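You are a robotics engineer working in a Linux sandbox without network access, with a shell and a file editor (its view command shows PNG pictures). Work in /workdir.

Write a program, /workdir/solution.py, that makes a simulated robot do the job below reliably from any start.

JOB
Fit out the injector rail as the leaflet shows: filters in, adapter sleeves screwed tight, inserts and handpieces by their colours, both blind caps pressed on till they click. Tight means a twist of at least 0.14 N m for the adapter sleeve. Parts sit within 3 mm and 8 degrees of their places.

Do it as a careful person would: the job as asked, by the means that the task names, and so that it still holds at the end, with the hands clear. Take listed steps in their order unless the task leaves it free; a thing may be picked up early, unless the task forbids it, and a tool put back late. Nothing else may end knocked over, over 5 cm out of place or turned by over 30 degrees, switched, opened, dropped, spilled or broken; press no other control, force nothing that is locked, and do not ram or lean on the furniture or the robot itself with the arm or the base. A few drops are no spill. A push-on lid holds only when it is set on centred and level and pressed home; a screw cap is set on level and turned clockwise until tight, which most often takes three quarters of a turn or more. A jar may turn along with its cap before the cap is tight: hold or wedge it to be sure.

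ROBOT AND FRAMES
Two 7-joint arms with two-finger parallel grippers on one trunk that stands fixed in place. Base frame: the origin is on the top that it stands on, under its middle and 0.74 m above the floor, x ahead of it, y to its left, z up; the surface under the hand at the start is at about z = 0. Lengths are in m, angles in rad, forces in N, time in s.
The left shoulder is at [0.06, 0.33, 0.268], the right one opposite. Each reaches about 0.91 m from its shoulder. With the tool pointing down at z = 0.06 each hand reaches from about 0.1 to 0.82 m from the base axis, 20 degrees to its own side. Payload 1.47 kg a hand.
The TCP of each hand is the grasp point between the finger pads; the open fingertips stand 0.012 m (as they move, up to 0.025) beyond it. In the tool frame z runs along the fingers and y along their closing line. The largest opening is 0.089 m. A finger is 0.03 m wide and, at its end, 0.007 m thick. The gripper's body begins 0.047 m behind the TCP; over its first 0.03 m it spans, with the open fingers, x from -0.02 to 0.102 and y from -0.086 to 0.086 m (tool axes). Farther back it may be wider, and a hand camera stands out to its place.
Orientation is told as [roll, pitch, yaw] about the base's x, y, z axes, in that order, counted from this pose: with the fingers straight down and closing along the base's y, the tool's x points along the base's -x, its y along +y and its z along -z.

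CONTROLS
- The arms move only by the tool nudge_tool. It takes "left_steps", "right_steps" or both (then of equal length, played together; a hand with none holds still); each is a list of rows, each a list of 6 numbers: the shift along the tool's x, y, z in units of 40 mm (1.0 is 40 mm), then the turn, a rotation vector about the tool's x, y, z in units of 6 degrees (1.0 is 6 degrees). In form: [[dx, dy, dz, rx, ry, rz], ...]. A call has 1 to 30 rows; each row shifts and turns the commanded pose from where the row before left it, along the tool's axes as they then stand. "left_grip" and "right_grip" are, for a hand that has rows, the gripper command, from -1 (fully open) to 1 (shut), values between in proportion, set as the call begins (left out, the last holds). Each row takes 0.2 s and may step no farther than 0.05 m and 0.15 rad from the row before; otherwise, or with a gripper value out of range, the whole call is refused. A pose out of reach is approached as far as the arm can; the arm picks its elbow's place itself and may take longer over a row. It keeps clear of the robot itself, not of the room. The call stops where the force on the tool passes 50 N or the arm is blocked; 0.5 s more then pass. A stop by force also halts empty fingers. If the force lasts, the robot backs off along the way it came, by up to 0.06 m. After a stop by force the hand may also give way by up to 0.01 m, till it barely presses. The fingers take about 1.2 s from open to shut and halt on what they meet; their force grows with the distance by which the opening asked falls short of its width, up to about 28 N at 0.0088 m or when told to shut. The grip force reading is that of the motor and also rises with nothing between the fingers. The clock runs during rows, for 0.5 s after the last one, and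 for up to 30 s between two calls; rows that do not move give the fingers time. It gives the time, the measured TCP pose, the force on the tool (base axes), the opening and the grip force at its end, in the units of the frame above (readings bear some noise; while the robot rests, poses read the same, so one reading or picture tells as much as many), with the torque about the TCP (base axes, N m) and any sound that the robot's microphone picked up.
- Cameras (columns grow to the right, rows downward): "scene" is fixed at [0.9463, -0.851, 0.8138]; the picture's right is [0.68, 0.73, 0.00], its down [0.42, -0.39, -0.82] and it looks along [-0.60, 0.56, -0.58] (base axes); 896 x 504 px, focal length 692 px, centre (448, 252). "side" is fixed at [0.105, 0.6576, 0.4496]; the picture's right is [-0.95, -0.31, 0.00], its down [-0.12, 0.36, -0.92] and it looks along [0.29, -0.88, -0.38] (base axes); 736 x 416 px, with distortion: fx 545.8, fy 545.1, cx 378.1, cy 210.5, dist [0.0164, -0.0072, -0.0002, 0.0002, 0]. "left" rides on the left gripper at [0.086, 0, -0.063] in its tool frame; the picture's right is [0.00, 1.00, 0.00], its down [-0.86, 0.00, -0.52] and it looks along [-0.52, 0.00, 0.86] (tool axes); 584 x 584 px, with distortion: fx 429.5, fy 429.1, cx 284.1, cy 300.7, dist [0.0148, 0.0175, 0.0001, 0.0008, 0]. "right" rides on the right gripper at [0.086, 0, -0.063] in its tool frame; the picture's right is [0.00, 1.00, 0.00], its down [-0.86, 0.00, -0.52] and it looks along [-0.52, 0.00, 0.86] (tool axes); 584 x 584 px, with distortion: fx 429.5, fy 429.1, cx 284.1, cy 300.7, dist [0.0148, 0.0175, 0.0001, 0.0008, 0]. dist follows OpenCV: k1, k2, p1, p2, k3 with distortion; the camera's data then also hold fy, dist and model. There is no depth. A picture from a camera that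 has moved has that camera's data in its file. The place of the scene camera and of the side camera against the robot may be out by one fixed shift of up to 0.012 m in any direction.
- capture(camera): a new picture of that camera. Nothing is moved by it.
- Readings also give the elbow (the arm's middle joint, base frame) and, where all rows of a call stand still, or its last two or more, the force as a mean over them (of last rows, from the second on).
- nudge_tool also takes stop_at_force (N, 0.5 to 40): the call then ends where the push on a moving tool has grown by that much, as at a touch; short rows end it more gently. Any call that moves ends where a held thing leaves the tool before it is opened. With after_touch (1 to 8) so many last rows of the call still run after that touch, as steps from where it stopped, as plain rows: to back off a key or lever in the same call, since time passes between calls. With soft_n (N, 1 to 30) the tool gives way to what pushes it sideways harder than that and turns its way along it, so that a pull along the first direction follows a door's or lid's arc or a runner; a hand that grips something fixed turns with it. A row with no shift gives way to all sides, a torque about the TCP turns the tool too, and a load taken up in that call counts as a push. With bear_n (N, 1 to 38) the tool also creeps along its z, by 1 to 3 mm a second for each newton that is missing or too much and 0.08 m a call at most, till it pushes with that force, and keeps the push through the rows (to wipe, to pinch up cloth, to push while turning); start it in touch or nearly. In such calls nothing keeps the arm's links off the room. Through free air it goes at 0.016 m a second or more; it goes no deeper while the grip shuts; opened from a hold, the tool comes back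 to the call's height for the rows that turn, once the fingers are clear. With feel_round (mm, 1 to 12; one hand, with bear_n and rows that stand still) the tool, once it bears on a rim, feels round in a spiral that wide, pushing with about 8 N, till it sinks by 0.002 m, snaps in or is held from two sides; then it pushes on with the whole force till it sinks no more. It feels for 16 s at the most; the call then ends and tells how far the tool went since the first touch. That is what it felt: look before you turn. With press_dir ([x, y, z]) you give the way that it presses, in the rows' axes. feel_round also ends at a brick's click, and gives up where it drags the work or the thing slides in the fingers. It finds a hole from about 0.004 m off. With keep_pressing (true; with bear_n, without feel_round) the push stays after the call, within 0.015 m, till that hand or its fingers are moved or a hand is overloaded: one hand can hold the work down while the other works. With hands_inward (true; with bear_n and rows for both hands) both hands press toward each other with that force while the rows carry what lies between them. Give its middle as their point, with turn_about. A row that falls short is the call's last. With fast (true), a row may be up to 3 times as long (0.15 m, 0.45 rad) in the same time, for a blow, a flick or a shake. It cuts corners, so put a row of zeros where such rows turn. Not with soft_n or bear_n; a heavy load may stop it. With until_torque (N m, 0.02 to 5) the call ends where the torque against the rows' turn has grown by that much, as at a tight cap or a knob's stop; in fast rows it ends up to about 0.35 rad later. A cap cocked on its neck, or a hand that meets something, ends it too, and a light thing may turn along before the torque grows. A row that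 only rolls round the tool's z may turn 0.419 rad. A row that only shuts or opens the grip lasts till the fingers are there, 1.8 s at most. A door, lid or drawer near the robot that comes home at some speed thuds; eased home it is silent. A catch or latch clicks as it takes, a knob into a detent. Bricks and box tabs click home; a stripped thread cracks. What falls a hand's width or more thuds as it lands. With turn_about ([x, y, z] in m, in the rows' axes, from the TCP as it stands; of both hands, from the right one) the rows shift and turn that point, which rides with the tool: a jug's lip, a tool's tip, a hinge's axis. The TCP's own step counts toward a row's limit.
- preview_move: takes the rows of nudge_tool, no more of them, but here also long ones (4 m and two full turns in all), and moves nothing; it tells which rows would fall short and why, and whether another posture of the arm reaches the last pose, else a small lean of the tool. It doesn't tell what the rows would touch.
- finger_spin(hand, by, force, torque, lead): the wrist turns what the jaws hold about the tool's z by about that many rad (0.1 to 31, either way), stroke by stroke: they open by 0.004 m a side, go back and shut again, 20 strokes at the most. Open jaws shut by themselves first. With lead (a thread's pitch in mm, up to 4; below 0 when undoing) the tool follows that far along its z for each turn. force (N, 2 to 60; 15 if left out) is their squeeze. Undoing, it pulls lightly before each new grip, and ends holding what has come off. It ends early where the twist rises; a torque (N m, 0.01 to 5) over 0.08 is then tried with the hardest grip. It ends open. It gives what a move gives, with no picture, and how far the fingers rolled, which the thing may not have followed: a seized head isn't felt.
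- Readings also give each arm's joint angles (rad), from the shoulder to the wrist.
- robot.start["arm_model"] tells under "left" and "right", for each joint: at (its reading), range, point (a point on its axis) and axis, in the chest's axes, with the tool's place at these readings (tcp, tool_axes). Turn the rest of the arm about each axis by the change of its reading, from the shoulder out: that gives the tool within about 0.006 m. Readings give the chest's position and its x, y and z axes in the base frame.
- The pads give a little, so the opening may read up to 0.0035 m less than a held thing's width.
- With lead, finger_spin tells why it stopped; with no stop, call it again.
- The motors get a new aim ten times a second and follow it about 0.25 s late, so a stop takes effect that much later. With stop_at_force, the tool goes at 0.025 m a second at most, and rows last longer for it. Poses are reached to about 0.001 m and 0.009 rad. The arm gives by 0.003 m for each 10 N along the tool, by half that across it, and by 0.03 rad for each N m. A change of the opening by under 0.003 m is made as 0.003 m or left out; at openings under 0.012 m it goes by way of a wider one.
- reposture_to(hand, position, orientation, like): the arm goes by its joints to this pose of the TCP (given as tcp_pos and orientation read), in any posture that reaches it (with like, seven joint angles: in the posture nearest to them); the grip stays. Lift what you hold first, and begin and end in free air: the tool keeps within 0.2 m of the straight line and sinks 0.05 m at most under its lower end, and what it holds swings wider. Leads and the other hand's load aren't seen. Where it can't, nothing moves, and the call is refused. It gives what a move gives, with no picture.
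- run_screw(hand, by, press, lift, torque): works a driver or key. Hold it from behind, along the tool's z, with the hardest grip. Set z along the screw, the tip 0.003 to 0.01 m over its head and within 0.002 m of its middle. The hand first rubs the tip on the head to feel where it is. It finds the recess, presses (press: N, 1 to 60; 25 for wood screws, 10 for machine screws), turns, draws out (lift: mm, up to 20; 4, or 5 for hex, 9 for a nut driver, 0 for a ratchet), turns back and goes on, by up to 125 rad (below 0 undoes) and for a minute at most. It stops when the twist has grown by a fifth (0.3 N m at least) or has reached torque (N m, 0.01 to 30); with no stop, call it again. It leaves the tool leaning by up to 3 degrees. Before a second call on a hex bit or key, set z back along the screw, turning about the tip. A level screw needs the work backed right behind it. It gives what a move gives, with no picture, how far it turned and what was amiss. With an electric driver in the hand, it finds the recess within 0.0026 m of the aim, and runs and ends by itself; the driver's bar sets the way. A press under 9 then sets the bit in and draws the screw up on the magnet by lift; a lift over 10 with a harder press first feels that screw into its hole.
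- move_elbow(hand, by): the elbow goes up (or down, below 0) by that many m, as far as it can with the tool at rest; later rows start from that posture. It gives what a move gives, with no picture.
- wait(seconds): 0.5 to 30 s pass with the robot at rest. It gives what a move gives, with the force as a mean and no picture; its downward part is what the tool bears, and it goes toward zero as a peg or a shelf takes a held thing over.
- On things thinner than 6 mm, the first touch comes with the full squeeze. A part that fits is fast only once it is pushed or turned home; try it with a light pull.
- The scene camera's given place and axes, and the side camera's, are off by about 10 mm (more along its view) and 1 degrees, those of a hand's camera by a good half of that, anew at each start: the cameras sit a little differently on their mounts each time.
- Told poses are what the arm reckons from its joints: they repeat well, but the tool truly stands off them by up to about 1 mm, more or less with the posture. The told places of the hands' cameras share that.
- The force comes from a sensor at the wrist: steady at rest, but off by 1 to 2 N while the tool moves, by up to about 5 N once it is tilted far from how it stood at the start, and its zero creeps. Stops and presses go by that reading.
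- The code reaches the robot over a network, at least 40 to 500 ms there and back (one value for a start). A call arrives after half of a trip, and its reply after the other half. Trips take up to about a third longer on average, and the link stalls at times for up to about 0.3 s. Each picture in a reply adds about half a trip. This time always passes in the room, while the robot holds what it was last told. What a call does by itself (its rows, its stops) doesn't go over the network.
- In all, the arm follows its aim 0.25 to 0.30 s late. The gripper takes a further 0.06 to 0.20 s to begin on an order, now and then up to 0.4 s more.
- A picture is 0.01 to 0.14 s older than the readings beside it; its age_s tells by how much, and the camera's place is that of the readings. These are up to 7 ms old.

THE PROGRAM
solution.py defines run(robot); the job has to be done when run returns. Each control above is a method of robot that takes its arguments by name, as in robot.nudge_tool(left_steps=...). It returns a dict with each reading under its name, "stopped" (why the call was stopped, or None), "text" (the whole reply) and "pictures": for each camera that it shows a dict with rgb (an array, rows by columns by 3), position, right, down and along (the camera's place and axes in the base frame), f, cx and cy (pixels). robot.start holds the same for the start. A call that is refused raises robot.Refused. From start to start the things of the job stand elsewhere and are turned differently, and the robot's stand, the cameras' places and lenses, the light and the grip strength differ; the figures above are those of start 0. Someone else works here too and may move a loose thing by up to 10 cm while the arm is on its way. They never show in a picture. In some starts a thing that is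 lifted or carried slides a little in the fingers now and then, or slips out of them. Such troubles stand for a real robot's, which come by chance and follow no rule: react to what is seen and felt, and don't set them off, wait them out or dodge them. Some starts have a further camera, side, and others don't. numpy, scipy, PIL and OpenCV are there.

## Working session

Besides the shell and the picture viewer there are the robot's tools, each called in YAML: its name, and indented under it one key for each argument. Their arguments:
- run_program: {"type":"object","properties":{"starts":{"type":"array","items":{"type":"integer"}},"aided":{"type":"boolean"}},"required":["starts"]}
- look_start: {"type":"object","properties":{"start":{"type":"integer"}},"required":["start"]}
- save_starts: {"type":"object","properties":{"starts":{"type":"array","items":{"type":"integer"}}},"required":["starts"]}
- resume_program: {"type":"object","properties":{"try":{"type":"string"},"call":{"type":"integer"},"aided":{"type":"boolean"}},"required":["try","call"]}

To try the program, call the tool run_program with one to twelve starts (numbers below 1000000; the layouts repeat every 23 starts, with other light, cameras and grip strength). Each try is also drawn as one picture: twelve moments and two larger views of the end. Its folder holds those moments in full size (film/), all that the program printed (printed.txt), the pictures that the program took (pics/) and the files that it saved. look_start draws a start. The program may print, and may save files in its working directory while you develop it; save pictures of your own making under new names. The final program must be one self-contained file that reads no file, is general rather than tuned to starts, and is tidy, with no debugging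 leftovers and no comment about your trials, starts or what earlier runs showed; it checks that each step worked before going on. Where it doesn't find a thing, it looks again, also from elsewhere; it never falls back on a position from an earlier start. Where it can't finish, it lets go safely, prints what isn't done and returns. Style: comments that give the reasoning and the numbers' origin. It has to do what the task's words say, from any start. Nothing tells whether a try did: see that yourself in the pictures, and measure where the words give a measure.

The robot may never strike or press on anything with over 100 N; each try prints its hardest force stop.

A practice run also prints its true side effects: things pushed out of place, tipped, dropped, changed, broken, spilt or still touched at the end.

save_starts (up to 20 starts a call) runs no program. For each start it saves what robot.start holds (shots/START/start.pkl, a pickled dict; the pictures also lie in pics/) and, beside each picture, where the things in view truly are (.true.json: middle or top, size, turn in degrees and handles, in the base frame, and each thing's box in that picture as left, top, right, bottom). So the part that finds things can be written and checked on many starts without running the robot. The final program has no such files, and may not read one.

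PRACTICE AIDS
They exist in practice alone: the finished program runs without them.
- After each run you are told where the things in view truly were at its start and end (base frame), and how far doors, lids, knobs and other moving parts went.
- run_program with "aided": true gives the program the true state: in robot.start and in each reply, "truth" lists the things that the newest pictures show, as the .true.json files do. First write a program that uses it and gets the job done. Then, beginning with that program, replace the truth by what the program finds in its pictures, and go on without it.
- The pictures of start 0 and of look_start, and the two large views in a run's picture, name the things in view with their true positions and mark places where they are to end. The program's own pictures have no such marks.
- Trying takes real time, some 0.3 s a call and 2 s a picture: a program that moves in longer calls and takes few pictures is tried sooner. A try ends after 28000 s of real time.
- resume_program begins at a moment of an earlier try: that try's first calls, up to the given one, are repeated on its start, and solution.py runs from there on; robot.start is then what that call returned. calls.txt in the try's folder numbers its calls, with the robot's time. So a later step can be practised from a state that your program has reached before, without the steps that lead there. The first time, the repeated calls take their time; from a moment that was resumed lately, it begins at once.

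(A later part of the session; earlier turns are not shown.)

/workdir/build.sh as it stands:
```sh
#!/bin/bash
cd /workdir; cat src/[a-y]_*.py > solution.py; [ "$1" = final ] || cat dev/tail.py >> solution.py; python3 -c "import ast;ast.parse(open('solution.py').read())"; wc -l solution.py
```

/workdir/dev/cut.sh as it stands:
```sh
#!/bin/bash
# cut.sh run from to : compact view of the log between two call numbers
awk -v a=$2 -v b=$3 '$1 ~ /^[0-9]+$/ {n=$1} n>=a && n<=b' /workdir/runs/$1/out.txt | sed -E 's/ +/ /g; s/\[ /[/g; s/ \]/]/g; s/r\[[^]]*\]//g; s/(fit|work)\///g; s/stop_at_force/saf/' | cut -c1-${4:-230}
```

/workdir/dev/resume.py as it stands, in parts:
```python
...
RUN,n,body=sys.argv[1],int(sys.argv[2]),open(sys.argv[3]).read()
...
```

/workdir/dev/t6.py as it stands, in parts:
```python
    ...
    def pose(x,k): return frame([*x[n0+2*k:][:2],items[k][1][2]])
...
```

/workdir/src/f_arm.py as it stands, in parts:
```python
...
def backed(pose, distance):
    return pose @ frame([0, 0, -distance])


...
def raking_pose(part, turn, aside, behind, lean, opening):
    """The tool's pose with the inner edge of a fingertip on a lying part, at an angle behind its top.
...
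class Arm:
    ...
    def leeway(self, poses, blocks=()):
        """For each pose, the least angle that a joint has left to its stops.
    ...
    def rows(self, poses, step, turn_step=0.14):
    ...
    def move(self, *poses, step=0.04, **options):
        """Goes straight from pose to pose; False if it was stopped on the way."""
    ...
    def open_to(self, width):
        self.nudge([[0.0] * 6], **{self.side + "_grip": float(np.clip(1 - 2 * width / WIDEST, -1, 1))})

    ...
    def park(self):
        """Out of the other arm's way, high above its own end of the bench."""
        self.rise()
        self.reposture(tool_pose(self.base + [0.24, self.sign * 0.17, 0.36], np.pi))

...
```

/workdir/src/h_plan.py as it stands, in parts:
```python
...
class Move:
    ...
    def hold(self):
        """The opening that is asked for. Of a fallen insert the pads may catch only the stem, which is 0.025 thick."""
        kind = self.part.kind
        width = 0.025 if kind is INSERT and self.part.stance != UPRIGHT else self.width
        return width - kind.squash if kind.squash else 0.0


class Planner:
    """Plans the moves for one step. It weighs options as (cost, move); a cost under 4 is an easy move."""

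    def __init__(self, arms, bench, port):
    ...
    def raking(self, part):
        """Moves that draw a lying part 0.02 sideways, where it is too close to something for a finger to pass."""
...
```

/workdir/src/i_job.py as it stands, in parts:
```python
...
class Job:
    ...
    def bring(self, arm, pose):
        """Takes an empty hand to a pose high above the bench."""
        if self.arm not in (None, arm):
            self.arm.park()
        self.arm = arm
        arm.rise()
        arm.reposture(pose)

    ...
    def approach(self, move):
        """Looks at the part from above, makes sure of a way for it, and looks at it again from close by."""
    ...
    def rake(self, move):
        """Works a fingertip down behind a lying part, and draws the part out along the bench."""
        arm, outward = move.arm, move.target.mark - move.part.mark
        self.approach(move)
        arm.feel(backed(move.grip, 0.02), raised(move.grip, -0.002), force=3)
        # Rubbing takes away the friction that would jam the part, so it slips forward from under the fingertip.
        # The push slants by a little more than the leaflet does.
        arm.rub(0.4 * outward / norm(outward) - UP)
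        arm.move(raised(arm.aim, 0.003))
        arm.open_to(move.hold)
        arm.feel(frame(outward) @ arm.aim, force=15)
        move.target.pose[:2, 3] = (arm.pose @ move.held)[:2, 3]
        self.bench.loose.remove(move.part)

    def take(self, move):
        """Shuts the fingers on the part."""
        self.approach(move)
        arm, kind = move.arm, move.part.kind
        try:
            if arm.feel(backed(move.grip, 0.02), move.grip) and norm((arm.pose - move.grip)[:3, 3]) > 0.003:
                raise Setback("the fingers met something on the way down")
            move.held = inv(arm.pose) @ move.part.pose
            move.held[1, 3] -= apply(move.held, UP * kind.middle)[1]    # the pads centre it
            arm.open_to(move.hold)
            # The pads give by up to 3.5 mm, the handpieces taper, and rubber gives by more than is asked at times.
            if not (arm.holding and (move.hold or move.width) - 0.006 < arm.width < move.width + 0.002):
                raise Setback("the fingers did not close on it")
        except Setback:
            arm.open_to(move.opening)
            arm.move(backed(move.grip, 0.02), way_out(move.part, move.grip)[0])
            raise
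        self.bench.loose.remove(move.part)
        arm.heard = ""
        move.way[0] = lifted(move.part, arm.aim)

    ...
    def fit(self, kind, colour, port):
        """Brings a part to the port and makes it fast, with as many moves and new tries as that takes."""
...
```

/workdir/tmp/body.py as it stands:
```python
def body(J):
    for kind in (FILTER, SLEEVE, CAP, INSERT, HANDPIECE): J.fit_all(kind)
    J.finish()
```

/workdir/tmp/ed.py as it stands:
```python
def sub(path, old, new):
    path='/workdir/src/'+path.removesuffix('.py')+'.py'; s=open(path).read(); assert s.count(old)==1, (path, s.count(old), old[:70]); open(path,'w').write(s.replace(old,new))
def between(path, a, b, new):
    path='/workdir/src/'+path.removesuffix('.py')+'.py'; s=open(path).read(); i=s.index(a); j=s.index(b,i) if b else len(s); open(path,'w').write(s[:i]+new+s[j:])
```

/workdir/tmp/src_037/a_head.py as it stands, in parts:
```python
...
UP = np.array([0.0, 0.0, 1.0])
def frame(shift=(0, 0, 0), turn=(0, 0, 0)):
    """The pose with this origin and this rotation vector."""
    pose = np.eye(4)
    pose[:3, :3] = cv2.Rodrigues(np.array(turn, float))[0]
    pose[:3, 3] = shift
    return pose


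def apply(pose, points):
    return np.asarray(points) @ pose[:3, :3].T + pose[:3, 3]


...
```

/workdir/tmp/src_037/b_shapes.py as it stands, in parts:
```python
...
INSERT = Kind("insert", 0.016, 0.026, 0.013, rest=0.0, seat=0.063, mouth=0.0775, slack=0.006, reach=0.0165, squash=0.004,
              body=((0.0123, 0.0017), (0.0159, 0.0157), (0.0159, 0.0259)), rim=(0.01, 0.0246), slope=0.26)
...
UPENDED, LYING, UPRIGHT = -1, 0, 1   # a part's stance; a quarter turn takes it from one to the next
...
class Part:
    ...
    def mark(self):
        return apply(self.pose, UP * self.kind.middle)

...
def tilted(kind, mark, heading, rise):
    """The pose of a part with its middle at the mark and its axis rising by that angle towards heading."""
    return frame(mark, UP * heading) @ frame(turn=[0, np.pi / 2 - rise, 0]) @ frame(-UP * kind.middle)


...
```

```bash
cd /workdir && dev/cut.sh 039_start132 15 60 200 | grep -v "look [rl]" | head -80
```

```text
 note + (<red handpiece [0.4817 -0.3672 0.0095] 0.53 ~h100 t0>) - () 2.1s
 search -> (<red handpiece [0.4817 -0.3672 0.0095] 0.53 ~h100 t0>) 13.8s
 next_move ( (<red handpiece [0.4817 -0.3672 0.0095] 0.53 ~h100 t0>) right) -> Move(right <red handpiece [0.4817 -0.3672 0.0095] 0.53 ~h100 t0> y-80p0r-0 -> <red handpiece [0.462 -0.3707 0.0095] 0.00 
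16 1264s r rake/approach/bring/reposture [0.4729 -0.3489 0.3297] w 0.0887 0.0 F [0.2 -0.6 0.3] q7 -1.8 
 note + () - () 1.7s
19 1268s r rake/approach/open_to {'right_grip': 0.48} [0.4729 -0.3489 0.3297] w 0.0229 0.2 F [0.2 -0.4 0.4] q7 -1.8 
20 1278s r rake/approach/go {'saf': 10} [0.4722 -0.3491 0.1175] w 0.0229 0.0 F [0.5 -0.4 0.2] q7 -1.8 
21 1280s r rake/approach/go {'saf': 10} [0.4721 -0.3485 0.0873] w 0.0229 0.1 F [0.1 -0.5 0.3] q7 -1.8 
 locate (view <red handpiece [0.4817 -0.3672 0.0095] 0.53 ~h100 t0> 0.0140) -> <red handpiece [0.4859 -0.3658 0.0095] 0.87 ~h99 t0> 0.2s
23 1281s r rake/approach [0.4716 -0.349 0.1172] w 0.0229 0.1 F [0.6 -0.5 -0.2] q7 -1.8 
 rake SETBACK it does not lie as it seemed to from afar
 search -> (<red handpiece [0.4859 -0.3658 0.0095] 0.87 ~h99 t0>) 0.0s
 next_move ( (<red handpiece [0.4859 -0.3658 0.0095] 0.87 ~h99 t0>) right) -> Move(right <red handpiece [0.4859 -0.3658 0.0095] 0.87 ~h99 t0> y-81p0r0 -> <red handpiece [0.4662 -0.3689 0.0095] 0.00 ~h
24 1284s r approach/bring/rise [0.4717 -0.3485 0.331] w 0.0229 0.1 F [0.1 -0.5 0.4] q7 -1.8 
25 1286s r rake/approach/bring/reposture [0.475 -0.3471 0.3303] w 0.0229 0.1 F [0.4 -0.7 0.1] q7 -1.8 
 note + () - () 1.8s
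28 1289s r rake/approach/open_to {'right_grip': 0.48} [0.4751 -0.3475 0.3303] w 0.0229 0.2 F [0.5 -0.3 0.2] q7 -1.8 
29 1298s r rake/approach/go {'saf': 10} [0.4748 -0.348 0.1177] w 0.0229 0.1 F [0.3 -0.4 0.1] q7 -1.8 
30 1300s r rake/approach/go {'saf': 10} [0.4745 -0.3474 0.0882] w 0.0229 0.1 F [0.2 -0.5 0.3] q7 -1.8 
 locate (view <red handpiece [0.4859 -0.3658 0.0095] 0.87 ~h99 t0> 0.0140) -> <red handpiece [0.486 -0.3657 0.0095] 0.89 ~h99 t0> 0.2s
32 1304s r rake/feel {'saf': 3} [0.4753 -0.3472 0.041] w 0.0229 0.0 F [0.4 -0.6 0.9] q7 -1.8 
33 1311s r attempt/rake/rub {'bear_n': 5} [0.4687 -0.3485 0.0254] w 0.0229 0.2 F [0.6 -0.6 4.7] q7 -1.8 
34 1312s r attempt/rake [0.4682 -0.3485 0.0259] w 0.0229 0.0 F [0.5 -0.5 0.2] q7 -1.8 
35 1313s r attempt/rake/open_to {'right_grip': 1.0} [0.468 -0.3485 0.0258] w 0.0177 27.9 F [0.2 -0.5 0.3] q7 -1.8 
36 1315s r rake/feel {'saf': 15} [0.4485 -0.3515 0.0259] w 0.0177 27.9 F [0.4 -0.6 0.1] q7 -1.8 
 rake -> None 2.4s
37 1316s r attempt/let_go/open_to {'right_grip': 0.48} [0.4485 -0.3515 0.0258] w 0.0232 0.1 F [0.4 -0.7 0.2] q7 -1.8 
38 1318s r attempt/let_go [0.448 -0.3516 0.0713] w 0.0232 0.1 F [0.4 -0.4 -0.1] q7 -1.8 
 search -> (<red handpiece [0.4597 -0.3698 0.0095] 0.00 ~h99 t0>) 0.0s
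 next_move ( (<red handpiece [0.4597 -0.3698 0.0095] 0.00 ~h99 t0>) right) -> Move(left <red handpiece [0.4597 -0.3698 0.0095] 0.00 ~h99 t0> y99p47r0 -> <red handpiece [0.4056 -0.0595 0.] 0.00 h80 t90
39 1321s r bring/park/rise [0.4485 -0.3517 0.3297] w 0.0232 0.0 F [0.2 -0.4 0.1] q7 -1.8 
40 1324s r take/approach/bring/park/reposture [0.2998 -0.4999 0.3603] w 0.0232 0.1 F [0.2 -0.6 0.4] q7 -0.6 
41 1326s l take/approach/bring/reposture [0.4476 -0.2869 0.3298] w 0.0887 0.0 F [0.3 -1.4 0.7] q7 -0.6 
 note + (<red handpiece [0.4485 -0.373 0.0095] 0.51 ~h94 t0>) - (<red handpiece [0.4597 -0.3698 0.0095] 0.00 ~h99 t0>) 2.1s
 take SETBACK things have been moved
 transfer SETBACK things have been moved
 search -> (<red handpiece [0.4485 -0.373 0.0095] 0.51 ~h94 t0>) 0.0s
 next_move ( (<red handpiece [0.4485 -0.373 0.0095] 0.51 ~h94 t0>) left) -> Move(left <red handpiece [0.4485 -0.373 0.0095] 0.51 ~h94 t0> y94p47r-0 -> <red handpiece [0.3457 -0.1796 0.] 0.00 h-120 t90
43 1332s l take/approach/bring/reposture [0.4438 -0.29 0.3297] w 0.0887 0.1 F [0.4 -1.5 0.5] q7 -0.7 
 note + () - () 2.0s
46 1337s l take/approach/open_to {'left_grip': 0.26} [0.4433 -0.2902 0.3297] w 0.0331 0.0 F [0.5 -1.7 0.6] q7 -0.7 
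47 1347s l take/approach/go {'saf': 10} [0.4433 -0.2899 0.0814] w 0.0331 0.0 F [0.2 -1.5 0.6] q7 -0.9 
48 1348s l take/approach/go {'saf': 10} [0.4439 -0.2961 0.0749] w 0.0331 0.0 F [0.4 -1.6 0.7] q7 -0.9 
 locate (view <red handpiece [0.4485 -0.373 0.0095] 0.51 ~h94 t0> 0.0140) -> <red handpiece [0.4524 -0.3718 0.0095] 0.85 ~h99 t0> 0.2s
50 1354s l take/feel {'saf': 4.0} [0.4486 -0.3439 0.03] w 0.0331 0.1 F [0.2 -1.5 0.7] q7 -0.8 
51 1355s l transfer/take/open_to {'left_grip': 1.0} [0.4488 -0.3438 0.0303] w 0.0171 27.7 F [0.6 -1.5 0.7] q7 -0.8 
 take -> None 2.6s
52 1356s l transfer/go [0.4486 -0.344 0.059] w 0.0171 28.3 F [0.5 -1.8 -0.1] q7 -0.8 
53 1363s l transfer/go [0.3836 -0.2034 0.1202] w 0.0171 28.0 F [0.7 -1.4 -0.2] q7 1.0 
54 1367s l transfer/go [0.3553 -0.1615 0.1204] w 0.0171 27.6 F [0.5 -1.7 -0.1] q7 1.1 
 see_held (view <red handpiece [0.3451 -0.1792 0.0552] 0.00 h-120 t90>) -> <red handpiece [0.3451 -0.1792 0.0552] 0.00 h-120 t90> 0.1s
56 1368s l transfer/set_down/go [0.3555 -0.1616 0.1203] w 0.0171 28.1 F [0.5 -1.7 -0.2] q7 1.1 
57 1372s l transfer/set_down/feel {'saf': 4.0} [0.3568 -0.1609 0.065] w 0.0171 28.2 F [0.5 -1.7 0.8] q7 0.9 stopped in row 17 (left hand): the force on the tool changed by as much as was asked; the co
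 transfer -> None 2.8s
58 1374s l attempt/let_go/open_to {'left_grip': -0.12} [0.3559 -0.161 0.065] w 0.0505 0.0 F [0.5 -1.7 0.3] q7 0.9 
59 1376s l attempt/let_go [0.4004 -0.0825 0.1619] w 0.0505 0.0 F [0.3 -1.9 0.5] q7 1.0 
 search -> (<red handpiece [0.3457 -0.1796 0.] 0.00 h-120 t90>) 0.0s
60 1378s l look_from/bring/rise [0.4012 -0.0816 0.3301] w 0.0505 0.1 F [0.4 -1.7 0.3] q7 1.4 
```

```bash
cd /workdir/tmp && python3 - <<'E'
from ed import *
sub('i_job','''        move.target.pose[:2, 3] = (arm.pose @ move.held)[:2, 3]
''','''        move.centre()
        move.target.pose[:2, 3] = (arm.pose @ move.held)[:2, 3]
''')
sub('i_job','''            move.held[1, 3] -= apply(move.held, UP * kind.middle)[1]    # the pads centre it
''','''            move.centre()
''')
sub('i_job','''        self.approach(move)
        arm, kind = move.arm, move.part.kind
        try:
            if arm.feel''','''        self.approach(move)
        arm = move.arm
        try:
            if arm.feel''')
sub('h_plan','''        return width - kind.squash if kind.squash else 0.0
''','''        return width - kind.squash if kind.squash else 0.0

    def centre(self):
        """As they shut, the pads push the part to the middle between them."""
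        self.held[1, 3] -= apply(self.held, UP * self.part.kind.middle)[1]
''')
E
cat > body6.py <<'E'
def body(J):
    B = J.bench; J.arm = J.arms[1]
    B.loose = [p for p in B.loose if str(p) != 'green insert']; B.fallen.add(INSERT)
    J.fit(INSERT, 'green', 3); print(len(J.done))
E
cd .. && dev/cut.sh 037_start134 608 632 160 | head -50; python3 dev/resume.py 037_start134 12 tmp/body6.py
```

```text
608 1694s r take/_go2/go {'saf': 10} [0.2384 -0.3267 0.0824] w 0.046 0.0 F [1.1 0.1 0.1] q7 -0.3 
609 look r pose-aim [-0.5 -0.2 0.5] [6. -1. -1.]
 locate (view <green insert [0.2195 -0.3334 0.] 1.00> 0.0140) -> <green insert [0.2202 -0.3341 0.] 0.95> 0.1s
 locate (view <green insert [0.2195 -0.3334 0.013] 0.00 ^h-180 t-90> 0.0140) -> None 0.1s
610 1698s r take/feel {'saf': 4.0} [0.2273 -0.3316 0.0423] w 0.046 0.0 F [1.2 0.1 0.1] q7 -0.3 
611 1699s r transfer/take/open_to {'right_grip': 0.37} [0.2277 -0.3316 0.0427] w 0.0288 1.0 F [1.4 -0.2 1.] q7 -0.3 
 take -> None 1.8s
612 1700s r transfer/_go2/go [0.2271 -0.3316 0.0471] w 0.0288 1.1 F [1. 0.1 -0.4] q7 -0.3 
613 1705s r transfer/_go2/go [0.2785 -0.2045 0.175] w 0.0288 1.0 F [1. 0. -0.1] q7 -0.4 
614 1707s r transfer/_go2 {'right_grip': 0.15} [0.2739 -0.1797 0.1749] w 0.0376 0.2 F [1. -0.1 -0.2] q7 -0.4 
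615 1708s r attempt/transfer/_go2 [0.274 -0.1799 0.1749] w 0.0376 0.0 F [1.1 0.1 -0.2] q7 -0.4 
DROP green insert 17 [0.274 -0.1799 0.1749]
616 1709s r attempt/transfer/open_to {'right_grip': 0.37} [0.274 -0.1799 0.1749] w 0.0275 0.1 F [1.1 0. -0.2] q7 -0.4 
617 1711s r attempt/transfer/open_to {'right_grip': -0.03} [0.274 -0.18 0.1748] w 0.0455 0.0 F [1.1 0.1 -0.2] q7 -0.4 
 transfer SETBACK it slipped out of the fingers
618 1712s r see_to_port/bring/rise [0.274 -0.1803 0.3308] w 0.0455 0.0 F [1.3 0. -0.1] q7 -0.5 
619 1714s r attempt/see_to_port/bring/reposture [0.2927 -0.1223 0.3299] w 0.0455 0.0 F [0.8 0. -0.3] q7 -0.3 
620 1716s r see_to_port/_go2/go [0.2754 -0.152 0.1452] w 0.0455 0.0 F [1. -0.1 0.] q7 -0.3 
621 1718s r see_to_port/press_on/open_to {'right_grip': 1.0} [0.2751 -0.1522 0.1449] w 0.0 20.0 F [1.1 0. -0.2] q7 -0.3 
622 1719s r press_on/_go2/go [0.2646 -0.169 0.1436] w 0.0 19.9 F [1. 0.1 -0.3] q7 -0.4 
623 1722s r press_on/feel {'saf': 4.0} [0.265 -0.1695 0.1091] w 0.0 19.6 F [1.1 0.6 0.] q7 -0.4 
624 1723s r see_to_port/press_on [0.265 -0.1698 0.1635] w 0.0 19.4 F [0.8 0. -0.4] q7 -0.4 
625 1725s r see_to_port/press_on/open_to {'right_grip': -0.03} [0.2651 -0.1699 0.1633] w 0.0464 0.1 F [1. 0.2 -0.3] q7 -0.4 
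 press_on -> -0.0042 0.0s
 see_to_port -> None 0.0s
626 1727s r look_from/bring/rise [0.2649 -0.1704 0.3298] w 0.0464 0.0 F [1.3 -0.1 -0.2] q7 -0.4 
627 1730s r search/look_from/bring/reposture [0.3253 -0.199 0.3289] w 0.0464 0.1 F [1. 0. -0.3] q7 -2.3 
628 1732s r search/look_from/open_to {'right_grip': -1.0} [0.3256 -0.1991 0.3287] w 0.0884 0.0 F [0.9 0.2 -0.2] q7 -2.3 
629 look r pose-aim [0.1 -0. -0.1] [-3. 2. -0.]
 note + (<green insert [0.1094 -0.2613 0.016] 0.90 ~h124 t12>) - () 12.9s
 search -> (<green insert [0.1094 -0.2613 0.016] 0.90 ~h124 t12>) 13.1s
 next_move ( (<green insert [0.1094 -0.2613 0.016] 0.90 ~h124 t12>) right) -> Move(left <green insert [0.1094 -0.2613 0.016] 0.90 ~h124 t12> y-146p-20r-0 -> <gr
630 1750s r take/bring/park/reposture [0.3001 -0.5003 0.3601] w 0.0884 0.1 F [1.4 -0.3 -0.3] q7 -0.6 
631 reposture_to transfer/take/bring/reposture REFUSED it found no way there; nothing moved
632 1753s l take/bring/reposture/reposture [0.4591 0.1615 0.3597] w 0.0416 0.1 F [0.5 0.7 -1.] q7 0.7 
call 601
```

resume_program:
  try: "037_start134"
  call: 626

```text
start 134: the program ran to its end; ended at 2220 s after 170 calls; force stops 0; side effects: none; picture: runs/040_start134/film.png
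truly, at the start (base frame, m): ceramic filter middle [0.395, 0.201, 0.016], turned -90.0 degrees; red insert middle [0.322, -0.308, 0.013], turned -80.0 degrees; red-banded handpiece middle [0.382, -0.389, 0.063], turned -180.0 degrees; ceramic filter middle [0.395, 0.157, 0.016], turned -90.0 degrees; blue insert middle [0.235, -0.395, 0.013], turned -102.0 degrees; blue-banded handpiece middle [0.382, -0.493, 0.066], turned -180.0 degrees; ceramic filter middle [0.395, 0.113, 0.016], turned -90.0 degrees; green insert middle [0.22, -0.334, 0.013], turned -57.0 degrees; green-banded handpiece middle [0.385, -0.337, 0.066], turned -180.0 degrees; ceramic filter middle [0.395, 0.069, 0.016], turned -90.0 degrees; yellow insert middle [0.316, -0.394, 0.013], turned -112.0 degrees; yellow-banded handpiece middle [0.382, -0.441, 0.06], turned -180.0 degrees; adapter sleeve middle [0.304, 0.051, 0.022], turned -82.0 degrees; adapter sleeve middle [0.126, 0.158, 0.022], turned -101.0 degrees; adapter sleeve middle [0.212, 0.046, 0.022], turned -69.0 degrees; adapter sleeve middle [0.274, 0.16, 0.022], turned -98.0 degrees
truly, at the end (base frame, m): ceramic filter middle [0.265, -0.23, 0.046], turned -89.0 degrees; red insert middle [0.265, -0.05, 0.076], turned -82.0 degrees; red-banded handpiece middle [0.382, -0.389, 0.063], turned -180.0 degrees; ceramic filter middle [0.266, -0.17, 0.046], turned -90.0 degrees; blue insert middle [0.266, -0.11, 0.076], turned 93.0 degrees; blue-banded handpiece middle [0.382, -0.493, 0.066], turned -180.0 degrees; ceramic filter middle [0.266, -0.11, 0.046], turned -90.0 degrees; green insert middle [0.109, -0.262, 0.016], turned 60.0 degrees; green-banded handpiece middle [0.385, -0.337, 0.066], turned -180.0 degrees; ceramic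 filter middle [0.266, -0.05, 0.046], turned -90.0 degrees; yellow insert middle [0.316, -0.394, 0.013], turned -112.0 degrees; yellow-banded handpiece middle [0.382, -0.441, 0.06], turned -180.0 degrees; adapter sleeve middle [0.265, -0.11, 0.056], turned -82.0 degrees; adapter sleeve middle [0.265, -0.23, 0.056], turned -77.0 degrees; adapter sleeve middle [0.265, -0.17, 0.056], turned -171.0 degrees; adapter sleeve middle [0.265, -0.05, 0.056], turned -98.0 degrees
green insert: the right arm can't reach all of the way
green insert: the left arm can't get there: it found no way there; nothing moved
green insert: the right arm can't reach all of the way
green insert: the left arm can't get there: it found no way there; nothing moved
green insert: the right arm can't reach all of the way
green insert: the left arm can't get there: it found no way there; nothing moved
green insert: the right arm can't reach all of the way
green insert: the left arm can't get there: it found no way there; nothing moved
green insert: the right arm can't reach all of the way
green insert: the left arm can't get there: it found no way there; nothing moved
green insert: the right arm can't reach all of the way
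green insert: the left arm can't get there: it found no way there; nothing moved
green insert: the right arm can't reach all of the way
green insert: the left arm can't get there: it found no way there; nothing moved
green insert: the right arm can't reach all of the way
green insert: the left arm can't get there: it found no way there; nothing moved
green insert: the right arm can't reach all of the way
green insert: the left arm can't get there: it found no way there; nothing moved
green insert: the right arm can't reach all of the way
green insert: the left arm can't get there: it found no way there; nothing moved
green insert: the right arm can't reach all of the way
green insert: the left arm can't get there: it found no way there; nothing moved
green insert: the right arm can't reach all of the way
green insert: the left arm can't get there: it found no way there; nothing moved
green insert: the right arm can't reach all of the way
green insert: the right arm can't reach all of the way
green insert: the left arm can't get there: it found no way there; nothing moved
green insert: the left arm can't get there: it found no way there; nothing moved
green insert: the right arm can't reach all of the way
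green insert: the right arm can't reach all of the way
12
```

```bash
cd /workdir && grep -n "preview\|next_move" runs/040_start134/out.txt | sed -E 's/ +/ /g' | cut -c1-520 | head -12
cat > tmp/body7.py <<'E'
def body(J):
    B = J.bench; J.arm = J.arms[1]; L = J.arms[0]
    p = Part(INSERT, 'green', tilted(INSERT, [0.109, -0.262, 0.016], np.radians(124), INSERT.slope))
    J.arms[1].park(); J.arm = L
    for lean in (20, 40):
        for facing in (0, np.pi):
            g = raking_pose(p, 0, 0, np.radians(35), np.radians(lean), 0.036) @ frame(turn=UP * facing)
            out = backed(g, 0.1); top = out.copy(); top[:3, 3] = [0.26, -0.15, 0.33]
            print(lean, facing, g[:3, 3].round(3), L.leeway([g, top]).round(2))
            try:
                J.bring(L, top); L.open_to(0.036)
            except Setback as s:
                print(s); continue
            print(L.robot.preview_move(left_steps=L.rows([out, backed(g, 0.06), backed(g, 0.03), g], np.inf, np.inf))['text'][:400])
E
python3 dev/resume.py 037_start134 12 tmp/body7.py
```

```text
6: next_move ( (<green insert [ 0.1097 -0.2619 0.016 ] 0.86 ~h128 t5>) right) -> Move(right <green insert [ 0.1097 -0.2619 0.016 ] 0.86 ~h128 t5> y-52p0r-40 -> <green insert [ 0.1255 -0.2495 0.016 ] 0.00 ~h128 t5> y-52p0r-40 w 0.032 hover 0.000) 1.6s
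10:6 preview right hand would fall short: row 2, 3, 4, 5 (row 2: the arm would meet the robot's body; short by 0.035 m and 0.0 rad; no clear posture reaches the last pose from here; it does with the tool turned by [-0.157, 0.209, 0.0] rad about the base axes)
13: next_move ( (<green insert [ 0.1097 -0.2619 0.016 ] 0.86 ~h128 t5>) right) -> Move(left <green insert [ 0.1097 -0.2619 0.016 ] 0.86 ~h128 t5> y-142p-20r0 -> <green insert [ 0.1245 -0.1398 0.016 ] 0.00 ~h160 t5> y-110p-20r0 w 0.026 hover 0.055) 1.7s
23: next_move ( (<green insert [ 0.1097 -0.2619 0.016 ] 0.86 ~h128 t5>) left) -> Move(right <green insert [ 0.1097 -0.2619 0.016 ] 0.86 ~h128 t5> y128p-0r40 -> <green insert [ 0.1255 -0.2495 0.016 ] 0.00 ~h128 t5> y128p-0r40 w 0.032 hover 0.000) 1.7s
28:16 preview right hand would fall short: row 2, 3, 4, 5 (row 2: the arm would meet the robot's body; short by 0.035 m and 0.0 rad; no clear posture reaches the last pose from here; it does with the tool turned by [-0.227, 0.052, 0.122] rad about the base axes)
75: next_move ( (<green insert [ 0.1097 -0.2619 0.016 ] 0.86 ~h128 t5>) right) -> Move(left <green insert [ 0.1097 -0.2619 0.016 ] 0.86 ~h128 t5> y-142p-20r0 -> <green insert [ 0.1245 -0.1398 0.016 ] 0.00 ~h160 t5> y-110p-20r0 w 0.026 hover 0.055) 1.6s
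85: next_move ( (<green insert [ 0.1097 -0.2619 0.016 ] 0.86 ~h128 t5>) left) -> Move(right <green insert [ 0.1097 -0.2619 0.016 ] 0.86 ~h128 t5> y-52p0r-30 -> <green insert [ 0.1255 -0.2495 0.016 ] 0.00 ~h128 t5> y-52p0r-30 w 0.032 hover 0.000) 1.8s
90:57 preview right hand would fall short: row 2, 3, 4, 5 (row 2: the arm would meet the robot's body; short by 0.043 m and 0.0 rad; no clear posture reaches the last pose from here; it does with the tool turned by [-0.332, 0.419, 0.0] rad about the base axes)
93: next_move ( (<green insert [ 0.1097 -0.2619 0.016 ] 0.86 ~h128 t5>) right) -> Move(left <green insert [ 0.1097 -0.2619 0.016 ] 0.86 ~h128 t5> y128p-0r40 -> <green insert [ 0.1255 -0.2495 0.016 ] 0.00 ~h128 t5> y128p-0r40 w 0.032 hover 0.000) 1.8s
100: next_move ( (<green insert [ 0.1097 -0.2619 0.016 ] 0.86 ~h128 t5>) left) -> Move(right <green insert [ 0.1097 -0.2619 0.016 ] 0.86 ~h128 t5> y128p0r30 -> <green insert [ 0.1255 -0.2495 0.016 ] 0.00 ~h128 t5> y128p0r30 w 0.032 hover 0.000) 1.7s
105:65 preview right hand would fall short: row 2, 3, 4, 5 (row 2: the arm would meet the robot's body; short by 0.043 m and 0.0 rad; no clear posture reaches the last pose from here; it does with the tool turned by [-0.489, 0.087, 0.192] rad about the base axes)
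108: next_move ( (<green insert [ 0.1097 -0.2619 0.016 ] 0.86 ~h128 t5>) right) -> Move(left <green insert [ 0.1097 -0.2619 0.016 ] 0.86 ~h128 t5> y-142p-20r0 -> <green insert [ 0.1245 -0.1398 0.016 ] 0.00 ~h160 t5> y-110p-20r0 w 0.026 hover 0.055) 1.6s
call 601
```

resume_program:
  try: "037_start134"
  call: 626

```text
start 134: the program ran to its end; ended at 1752 s after 13 calls; force stops 0; side effects: none; picture: runs/041_start134/film.png
truly, at the start (base frame, m): ceramic filter middle [0.395, 0.201, 0.016], turned -90.0 degrees; red insert middle [0.322, -0.308, 0.013], turned -80.0 degrees; red-banded handpiece middle [0.382, -0.389, 0.063], turned -180.0 degrees; ceramic filter middle [0.395, 0.157, 0.016], turned -90.0 degrees; blue insert middle [0.235, -0.395, 0.013], turned -102.0 degrees; blue-banded handpiece middle [0.382, -0.493, 0.066], turned -180.0 degrees; ceramic filter middle [0.395, 0.113, 0.016], turned -90.0 degrees; green insert middle [0.22, -0.334, 0.013], turned -57.0 degrees; green-banded handpiece middle [0.385, -0.337, 0.066], turned -180.0 degrees; ceramic filter middle [0.395, 0.069, 0.016], turned -90.0 degrees; yellow insert middle [0.316, -0.394, 0.013], turned -112.0 degrees; yellow-banded handpiece middle [0.382, -0.441, 0.06], turned -180.0 degrees; adapter sleeve middle [0.304, 0.051, 0.022], turned -82.0 degrees; adapter sleeve middle [0.126, 0.158, 0.022], turned -101.0 degrees; adapter sleeve middle [0.212, 0.046, 0.022], turned -69.0 degrees; adapter sleeve middle [0.274, 0.16, 0.022], turned -98.0 degrees
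truly, at the end (base frame, m): red insert middle [0.265, -0.05, 0.076], turned -82.0 degrees; red-banded handpiece middle [0.382, -0.389, 0.063], turned -180.0 degrees; blue insert middle [0.266, -0.11, 0.076], turned 93.0 degrees; blue-banded handpiece middle [0.382, -0.493, 0.066], turned -180.0 degrees; green insert middle [0.109, -0.262, 0.016], turned 60.0 degrees; green-banded handpiece middle [0.385, -0.337, 0.066], turned -180.0 degrees; yellow insert middle [0.316, -0.394, 0.013], turned -112.0 degrees; yellow-banded handpiece middle [0.382, -0.441, 0.06], turned -180.0 degrees; adapter sleeve middle [0.265, -0.11, 0.056], turned -82.0 degrees; adapter sleeve middle [0.265, -0.23, 0.056], turned -77.0 degrees; adapter sleeve middle [0.265, -0.17, 0.056], turned -171.0 degrees; adapter sleeve middle [0.265, -0.05, 0.056], turned -98.0 degrees; blind cap middle [0.265, -0.29, 0.044], turned 107.0 degrees; blind cap middle [0.265, 0.01, 0.044], turned -140.0 degrees; injector rail leaflet middle [0.566, -0.091, 0.133], turned -98.0 degrees
20 0 [ 0.122 -0.253  0.046] [1.07 0.86]
left hand would fall short: row 1, 2, 3, 4 (row 1: the arm would meet the other arm; short by 0.087 m and 0.0 rad; no clear posture reaches the last pose from here)
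20 3.141592653589793 [ 0.122 -0.253  0.046] [-1. -1.]
left hand would fall short: row 1, 2, 3, 4 (row 1: the arm would meet the other arm; short by 0.087 m and 0.0 rad; no clear posture reaches the last pose from here)
40 0 [ 0.126 -0.251  0.036] [1.1  0.93]
left hand would fall short: row 4 (row 4: the arm would meet the robot's body; short by 0.02 m and 0.0 rad; no clear posture reaches the last pose from here)
40 3.141592653589793 [ 0.126 -0.251  0.036] [-1. -1.]
left hand would fall short: row 4 (row 4: the arm would meet the robot's body; short by 0.02 m and 0.0 rad; no clear posture reaches the last pose from here)
```

```bash
cd /workdir; cat dev/drop.sh; for r in runs/03[457]_start*; do echo == $r; grep -n "DROP\|next_move" $r/out.txt | grep -A1 DROP | sed -E 's/ +/ /g' | cut -c1-130 | grep -v "^--"; done
```

```text
#!/bin/bash
# drop.sh SEED 'dict(filter=0.5,...)'
cd /workdir; ./build.sh >/dev/null; echo "SEED, DROP = $1, $2" >> solution.py; cat dev/dropper.py >> solution.py
== runs/034_start118
136:DROP filter 8 [ 0.3516 -0.0248 0.1417]
156: next_move ( (<filter [0.3938 0.2011 0.004 ] 0.89> <filter [0.4919 0.0961 0.006 ] 0.55 ~h4 t0>) right) -> Move(right <filter [
335:DROP sleeve 5 [0.2628 0.0405 0.1512]
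355: next_move ( (<sleeve [0.1844 0.1444 0. ] 0.78> <sleeve [0.3098 0.2122 0. ] 0.51> <sleeve [0.3168 0.1488 0.016 ] 0.66 ~h-125 t
532:DROP cap 1 [ 0.3725 -0.1358 0.1323]
552: next_move ( (<cap [ 0.3168 -0.1634 0. ] 1.00> <cap [ 0.3498 -0.1839 0. ] 1.00>) right) -> Move(right <cap [ 0.3498 -0.1839 0.
746:DROP blue insert 7 [ 0.2838 -0.2472 0.1751]
810: next_move ( () right) -> None 0.0s
1042:DROP yellow handpiece 7 [ 0.3567 -0.3351 0.2199]
1064: next_move ( (<yellow handpiece [ 0.2485 -0.3705 0.0095] 0.59 ~h173 t0>) right) -> Move(right <yellow handpiece [ 0.2485 -0.3
== runs/034_start122
668:DROP green handpiece 3 [ 0.3701 -0.2954 0.22 ]
691: next_move ( (<green handpiece [ 0.3184 -0.3428 0.0095] 0.68 ~h-129 t0>) right) -> Move(right <green handpiece [ 0.3184 -0.342
== runs/035_start118
564:DROP yellow insert 5 [ 0.2786 -0.4131 0.1739]
593: next_move ( (<yellow insert [ 0.2532 -0.6969 0.013 ] 1.00 ^h100 t-90>) right) -> Move(right <yellow insert [ 0.2532 -0.6969 0
1017:DROP red handpiece 7 [ 0.3848 -0.2409 0.2503]
1037: next_move ( (<red handpiece [ 0.3617 -0.2214 0.0095] 0.69 ~h123 t0>) right) -> Move(right <red handpiece [ 0.3617 -0.2214 0.
1196:DROP yellow handpiece 4 [ 0.3694 -0.3714 0.2206]
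1219: next_move ( (<yellow handpiece [ 0.324 -0.3427 0.0095] 0.68 ~h-173 t0>) right) -> Move(right <yellow handpiece [ 0.324 -0.34
== runs/035_start129
136:DROP filter 16 [ 0.2953 -0.1274 0.1416]
156: next_move ( (<filter [0.3944 0.2012 0.004 ] 0.86> <filter [0.3153 0.0296 0.006 ] 0.79 ~h49 t0>) right) -> Move(right <filter 
361:DROP filter 14 [ 0.3087 -0.1858 0.1406]
381: next_move ( (<filter [0.4256 0.0025 0.006 ] 0.53 ~h59 t0>) right) -> Move(left <filter [0.4256 0.0025 0.006 ] 0.53 ~h59 t0> y
580:DROP sleeve 15 [ 0.2722 -0.1229 0.1514]
600: next_move ( (<sleeve [0.1396 0.0568 0. ] 0.63> <sleeve [ 0.4622 -0.0282 0.016 ] 0.35 ~h93 t0>) right) -> Move(right <sleeve [
840:DROP red insert 16 [ 0.2916 -0.0876 0.1736]
860: next_move ( (<red insert [ 0.3692 -0.2164 0.016 ] 0.92 ~h11 t15>) right) -> Move(right <red insert [ 0.3692 -0.2164 0.016 ] 0
== runs/035_start130
136:DROP filter 2 [0.387 0.1018 0.1415]
156: next_move ( (<filter [0.3947 0.2014 0.004 ] 0.91> <filter [0.394 0.1178 0.018 ] 0.73 ~h89 t0>) right) -> Move(right <filter [
343:DROP sleeve 4 [ 0.1707 -0.002 0.1513]
363: next_move ( (<sleeve [0.2656 0.1614 0. ] 0.48> <sleeve [0.1658 0.1414 0. ] 0.66> <sleeve [0.023 0.0828 0.016 ] 0.52 ~h-24 t0>
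423:DROP sleeve 15 [ 0.2517 -0.1049 0.1515]
444: next_move ( (<sleeve [0.023 0.0828 0.016 ] 0.52 ~h-24 t0> <sleeve [ 0.1206 -0.2548 0.016 ] 0.70 ~h-8 t0>) right) -> Move(left
== runs/035_start131
236:DROP sleeve 13 [ 0.2625 -0.0623 0.1515]
299: next_move ( (<sleeve [ 0.3638 -0.0044 0. ] 0.84> <sleeve [0.287 0.1996 0. ] 0.50>) right) -> Move(right <sleeve [ 0.3638 -0.0
494:DROP cap 8 [ 0.3123 -0.0666 0.1319]
514: next_move ( (<cap [ 0.3225 -0.1908 0. ] 1.00> <cap [ 0.3218 -0.0884 0. ] 1.00>) right) -> Move(right <cap [ 0.3218 -0.0884 0.
613:DROP red insert 12 [ 0.3331 -0.1757 0.1736]
677: next_move ( () right) -> None 0.0s
759:DROP green insert 1 [ 0.2615 -0.3095 0.1752]
779: next_move ( (<green insert [ 0.1442 -0.4746 0.016 ] 0.74 ~h-148 t15>) right) -> None 1.3s
1092:DROP yellow handpiece 14 [ 0.3088 -0.2652 0.2506]
1114: next_move ( (<yellow handpiece [ 0.3995 -0.1391 0.0095] 0.76 ~h105 t0>) right) -> Move(right <yellow handpiece [ 0.3995 -0.1
== runs/037_start132
731:DROP blue handpiece 8 [ 0.3932 -0.2919 0.2501]
751: next_move ( (<blue handpiece [ 0.4193 -0.3068 0.0095] 0.68 ~h89 t0>) right) -> Move(right <blue handpiece [ 0.4193 -0.3068 0.
850:DROP green handpiece 17 [ 0.2813 -0.1816 0.2202]
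873: next_move ( (<green handpiece [ 0.351 -0.134 0.0095] 0.73 ~h50 t0>) right) -> Move(left <green handpiece [ 0.351 -0.134 0.009
== runs/037_start133
== runs/037_start134
194:DROP sleeve 6 [0.2346 0.0141 0.1513]
214: next_move ( (<sleeve [0.3026 0.0525 0. ] 0.52> <sleeve [0.2719 0.1615 0. ] 0.46> <sleeve [0.1264 0.1558 0. ] 0.45> <sleeve [0
337:DROP sleeve 15 [ 0.2404 -0.1106 0.1518]
358: next_move ( (<sleeve [0.2713 0.0865 0.016 ] 0.69 ~h-137 t0> <sleeve [ 0.1232 -0.0361 0.016 ] 0.47 ~h-25 t0>) right) -> Move(l
551:DROP cap 12 [ 0.3021 -0.0195 0.1316]
571: next_move ( (<cap [ 0.3249 -0.1904 0. ] 1.00> <cap [ 0.3463 -0.0298 0. ] 1.00>) right) -> Move(right <cap [ 0.3463 -0.0298 0.
769:DROP blue insert 1 [ 0.2693 -0.3927 0.1749]
789: next_move ( (<blue insert [ 0.3306 -0.1903 0.016 ] 1.00 ~h56 t15>) right) -> Move(right <blue insert [ 0.3306 -0.1903 0.016 ]
869:DROP green insert 17 [ 0.274 -0.1799 0.1749]
889: next_move ( (<green insert [ 0.1094 -0.2613 0.016 ] 0.90 ~h124 t12>) right) -> Move(left <green insert [ 0.1094 -0.2613 0.016
1106:DROP yellow insert 4 [ 0.3141 -0.3478 0.1734]
1126: next_move ( (<yellow insert [ 0.2862 -0.4652 0. ] 0.82>) right) -> Move(right <yellow insert [ 0.2862 -0.4652 0. ] 0.82> y13
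1421:DROP blue handpiece 2 [ 0.401 -0.4263 0.2504]
1441: next_move ( (<blue handpiece [ 0.4325 -0.4196 0.0095] 0.50 ~h83 t0>) right) -> Move(right <blue handpiece [ 0.4325 -0.4196 0
1606:DROP yellow handpiece 13 [ 0.3158 -0.2729 0.2502]
1629: next_move ( (<yellow handpiece [ 0.3905 -0.2541 0.0095] 0.65 ~h52 t0>) right) -> Move(right <yellow handpiece [ 0.3905 -0.25
== runs/037_start206
592:DROP cap 1 [0.2257 0.0852 0.1318]
618: next_move ( (<cap [0.2889 0.1529 0.014 ] 1.00 ~h136 t0>) right) -> Move(right <cap [0.2889 0.1529 0.014 ] 1.00 ~h136 t0> y136
1048:DROP red handpiece 7 [0.1959 0.0067 0.25 ]
1072: next_move ( (<red handpiece [ 0.2944 -0.0272 0. ] 0.40 h-114 t90>) left) -> Move(right <red handpiece [ 0.2944 -0.0272 0. ] 
1582:DROP yellow handpiece 6 [0.3011 0.1012 0.3107]
1605: next_move ( (<yellow handpiece [0.3661 0.2075 0.0095] 0.57 ~h76 t0>) right) -> Move(left <yellow handpiece [0.3661 0.2075 0.
```

```bash
cd /workdir && for a in "037_start134 769" "037_start206 592" "035_start129 136" "035_start129 580"; do set -- $a; echo $a; sed -n "$2,+20p" runs/$1/out.txt | grep "look_from/bring/rise\|look_from/bring/rep" | head -1 | cut -c1-60; done
cat > tmp/body8.tpl <<'E'
def body(J):
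    B = J.bench; J.arm = min(J.arms, key=lambda a: abs(a.pose[1, 3]))
    step = J.steps[len(J.done)]; kind = step[0]
    B.loose = [p for p in B.loose if (p.kind, p.colour) != step[:2]]; B.fallen.add(kind)
    old = Planner.next_move; n = [0]
    def nm(self, parts, busy):
        ly = [p for p in parts if p.stance == LYING]
        if ly and n[0] < 2:
            self.busy = busy; n[0] += 1
            opts = self.raking(ly[0])
            if n[0] == 2:
                keep = raking_pose
                globals()['raking_pose'] = lambda part, turn, aside, behind, lean, opening: keep(part, turn, aside, np.radians(20), np.radians(30), opening)
                opts = self.raking(ly[0]); globals()['raking_pose'] = keep
            m = min(opts, key=lambda o: o[0])[1]; print('RAKE', m.part.mark.round(3), m.target.mark.round(3)); return m
        if ly: print('NOW', ly[0].mark.round(3))
        return old(self, ly or parts, busy)
    Planner.next_move = nm
    J.fit(*step); print(len(J.done))
E
cp tmp/body8.tpl tmp/body8.py; python3 dev/resume.py 037_start134 11 tmp/body8.py
```

```text
037_start134 769
556 1554s r look_from/bring/rise  [ 0.2643 -0.1106  0.3302] 
037_start206 592
435 1114s l search/look_from/bring/reposture  [0.2801 0.0848
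035_start129 136
112 204s r look_from/bring/rise  [ 0.2651 -0.1698  0.3291] w
035_start129 580
429 1226s r look_from/bring/rise  [ 0.265  -0.17    0.3297] 
call 531
```

resume_program:
  try: "037_start134"
  call: 556

```text
start 134: the program ran to its end; ended at 1801 s after 88 calls; force stops 0; side effects: none; picture: runs/042_start134/film.png
truly, at the start (base frame, m): ceramic filter middle [0.395, 0.201, 0.016], turned -90.0 degrees; red insert middle [0.322, -0.308, 0.013], turned -80.0 degrees; red-banded handpiece middle [0.382, -0.389, 0.063], turned -180.0 degrees; ceramic filter middle [0.395, 0.157, 0.016], turned -90.0 degrees; blue insert middle [0.235, -0.395, 0.013], turned -102.0 degrees; blue-banded handpiece middle [0.382, -0.493, 0.066], turned -180.0 degrees; ceramic filter middle [0.395, 0.113, 0.016], turned -90.0 degrees; green insert middle [0.22, -0.334, 0.013], turned -57.0 degrees; green-banded handpiece middle [0.385, -0.337, 0.066], turned -180.0 degrees; ceramic filter middle [0.395, 0.069, 0.016], turned -90.0 degrees; yellow insert middle [0.316, -0.394, 0.013], turned -112.0 degrees; yellow-banded handpiece middle [0.382, -0.441, 0.06], turned -180.0 degrees; adapter sleeve middle [0.304, 0.051, 0.022], turned -82.0 degrees; adapter sleeve middle [0.126, 0.158, 0.022], turned -101.0 degrees; adapter sleeve middle [0.212, 0.046, 0.022], turned -69.0 degrees; adapter sleeve middle [0.274, 0.16, 0.022], turned -98.0 degrees
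truly, at the end (base frame, m): ceramic filter middle [0.265, -0.23, 0.046], turned -89.0 degrees; red insert middle [0.265, -0.05, 0.076], turned -82.0 degrees; red-banded handpiece middle [0.382, -0.389, 0.063], turned -180.0 degrees; ceramic filter middle [0.266, -0.17, 0.046], turned -90.0 degrees; blue insert middle [0.265, -0.11, 0.076], turned 124.0 degrees; blue-banded handpiece middle [0.382, -0.493, 0.066], turned -180.0 degrees; ceramic filter middle [0.266, -0.11, 0.046], turned -90.0 degrees; green insert middle [0.22, -0.334, 0.013], turned -57.0 degrees; green-banded handpiece middle [0.385, -0.337, 0.066], turned -180.0 degrees; ceramic filter middle [0.266, -0.05, 0.046], turned -90.0 degrees; yellow insert middle [0.316, -0.394, 0.013], turned -112.0 degrees; yellow-banded handpiece middle [0.382, -0.441, 0.06], turned -180.0 degrees; adapter sleeve middle [0.265, -0.11, 0.056], turned -82.0 degrees; adapter sleeve middle [0.265, -0.23, 0.056], turned -77.0 degrees; adapter sleeve middle [0.265, -0.17, 0.056], turned -171.0 degrees; adapter sleeve middle [0.265, -0.05, 0.056], turned -98.0 degrees
RAKE [ 0.331 -0.19   0.016] [ 0.348 -0.199  0.016]
RAKE [ 0.348 -0.198  0.016] [ 0.365 -0.208  0.016]
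NOW [ 0.362 -0.209  0.016]
blue insert: it is not where it was
NOW [ 0.333 -0.196  0.016]
12
```

```bash
cd /workdir && dev/cut.sh 042_start134 4 40 200 | grep -v "look [rl]\|note + () - ()\|approach" | head -50
```

```text
 locate (view <blue insert [0.3305 -0.1899 0.016] 0.73 ~h62 t15> 0.0140) -> <blue insert [0.3306 -0.1892 0.016] 1.00 ~h57 t15> 0.2s
 locate (view <blue insert [0.3305 -0.1899 0.016] 0.00 ~h-118 t15> 0.0140) -> None 0.5s
11 1600s r rake/feel {'saf': 3} [0.3406 -0.1901 0.0533] w 0.0363 0.0 F [1. 0.2 0.1] q7 -0.5 stopped in row 13 (right hand): the force on the tool changed by as much as was asked; the commanded pose no
12 1606s r attempt/rake/rub {'bear_n': 5} [0.3443 -0.1913 0.0468] w 0.0367 0.9 F [0.7 2.3 4.8] q7 -0.6 
13 1608s r attempt/rake [0.3435 -0.1913 0.0487] w 0.0363 1.0 F [0.6 2.2 3.1] q7 -0.6 
14 1609s r attempt/rake/open_to {'right_grip': 0.53} [0.3445 -0.1915 0.0499] w 0.0209 0.3 F [1.1 1.7 4.8] q7 -0.6 
15 1611s r rake/feel {'saf': 15} [0.3512 -0.1954 0.0556] w 0.0209 0.4 F [0.3 -0.8 5.8] q7 -0.6 stopped in row 4 (right hand): the force on the tool changed by as much as was asked; the commanded pose 
 rake -> None 3.2s
16 1613s r attempt/let_go/open_to {'right_grip': 0.19} [0.3511 -0.1959 0.0557] w 0.0356 0.2 F [0.9 0.1 -0.2] q7 -0.6 
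17 1614s r attempt/let_go [0.3504 -0.1956 0.0977] w 0.0356 0.0 F [0.8 0.1 -0.2] q7 -0.6 
 search -> (<blue insert [0.3476 -0.1981 0.016] 0.00 ~h62 t15>) 0.0s
 locate (view <blue insert [0.3476 -0.1981 0.016] 0.00 ~h62 t15> 0.0140) -> <blue insert [0.3366 -0.1944 0.016] 0.87 ~h57 t15> 0.3s
 locate (view <blue insert [0.3476 -0.1981 0.016] 0.00 ~h-118 t15> 0.0140) -> None 0.4s
26 1641s r rake/feel {'saf': 3} [0.3567 -0.2074 0.0439] w 0.0356 0.3 F [0.9 0.1 0.] q7 -1.2 stopped in row 16 (right hand): the force on the tool changed by as much as was asked; the commanded pose no
27 1647s r attempt/rake/rub {'bear_n': 5} [0.3605 -0.2083 0.0361] w 0.0363 1.7 F [1. 2. 4.6] q7 -1.2 
28 1648s r attempt/rake [0.3605 -0.2087 0.0383] w 0.0361 1.3 F [0.8 1.2 2.6] q7 -1.2 
29 1650s r attempt/rake/open_to {'right_grip': 0.53} [0.3613 -0.2084 0.0398] w 0.0216 1.5 F [1.9 1. 5.4] q7 -1.2 
30 1652s r rake/feel {'saf': 15} [0.3778 -0.2187 0.0372] w 0.0209 0.1 F [0.7 0.1 -0.1] q7 -1.2 
 rake -> None 3.6s
31 1653s r attempt/let_go/open_to {'right_grip': 0.19} [0.3777 -0.2184 0.0372] w 0.0361 0.0 F [0.7 0.1 0.] q7 -1.2 
32 1655s r attempt/let_go [0.3998 -0.2327 0.0827] w 0.0361 0.0 F [0.9 0.2 -0.2] q7 -1.2 
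 search -> (<blue insert [0.3624 -0.2088 0.016] 0.00 ~h62 t15>) 0.0s
 next_move ( (<blue insert [0.3624 -0.2088 0.016] 0.00 ~h62 t15>) right) -> Move(right <blue insert [0.3624 -0.2088 0.016] 0.00 ~h62 t15> y-118p-35r0 -> <blue insert [0.3844 -0.0195 0.] 0.00> y-100p40
 locate (view <blue insert [0.3624 -0.2088 0.016] 0.00 ~h62 t15> 0.0140) -> None 0.4s
 locate (view <blue insert [0.3624 -0.2088 0.016] 0.00 ~h-118 t15> 0.0140) -> None 0.4s
```

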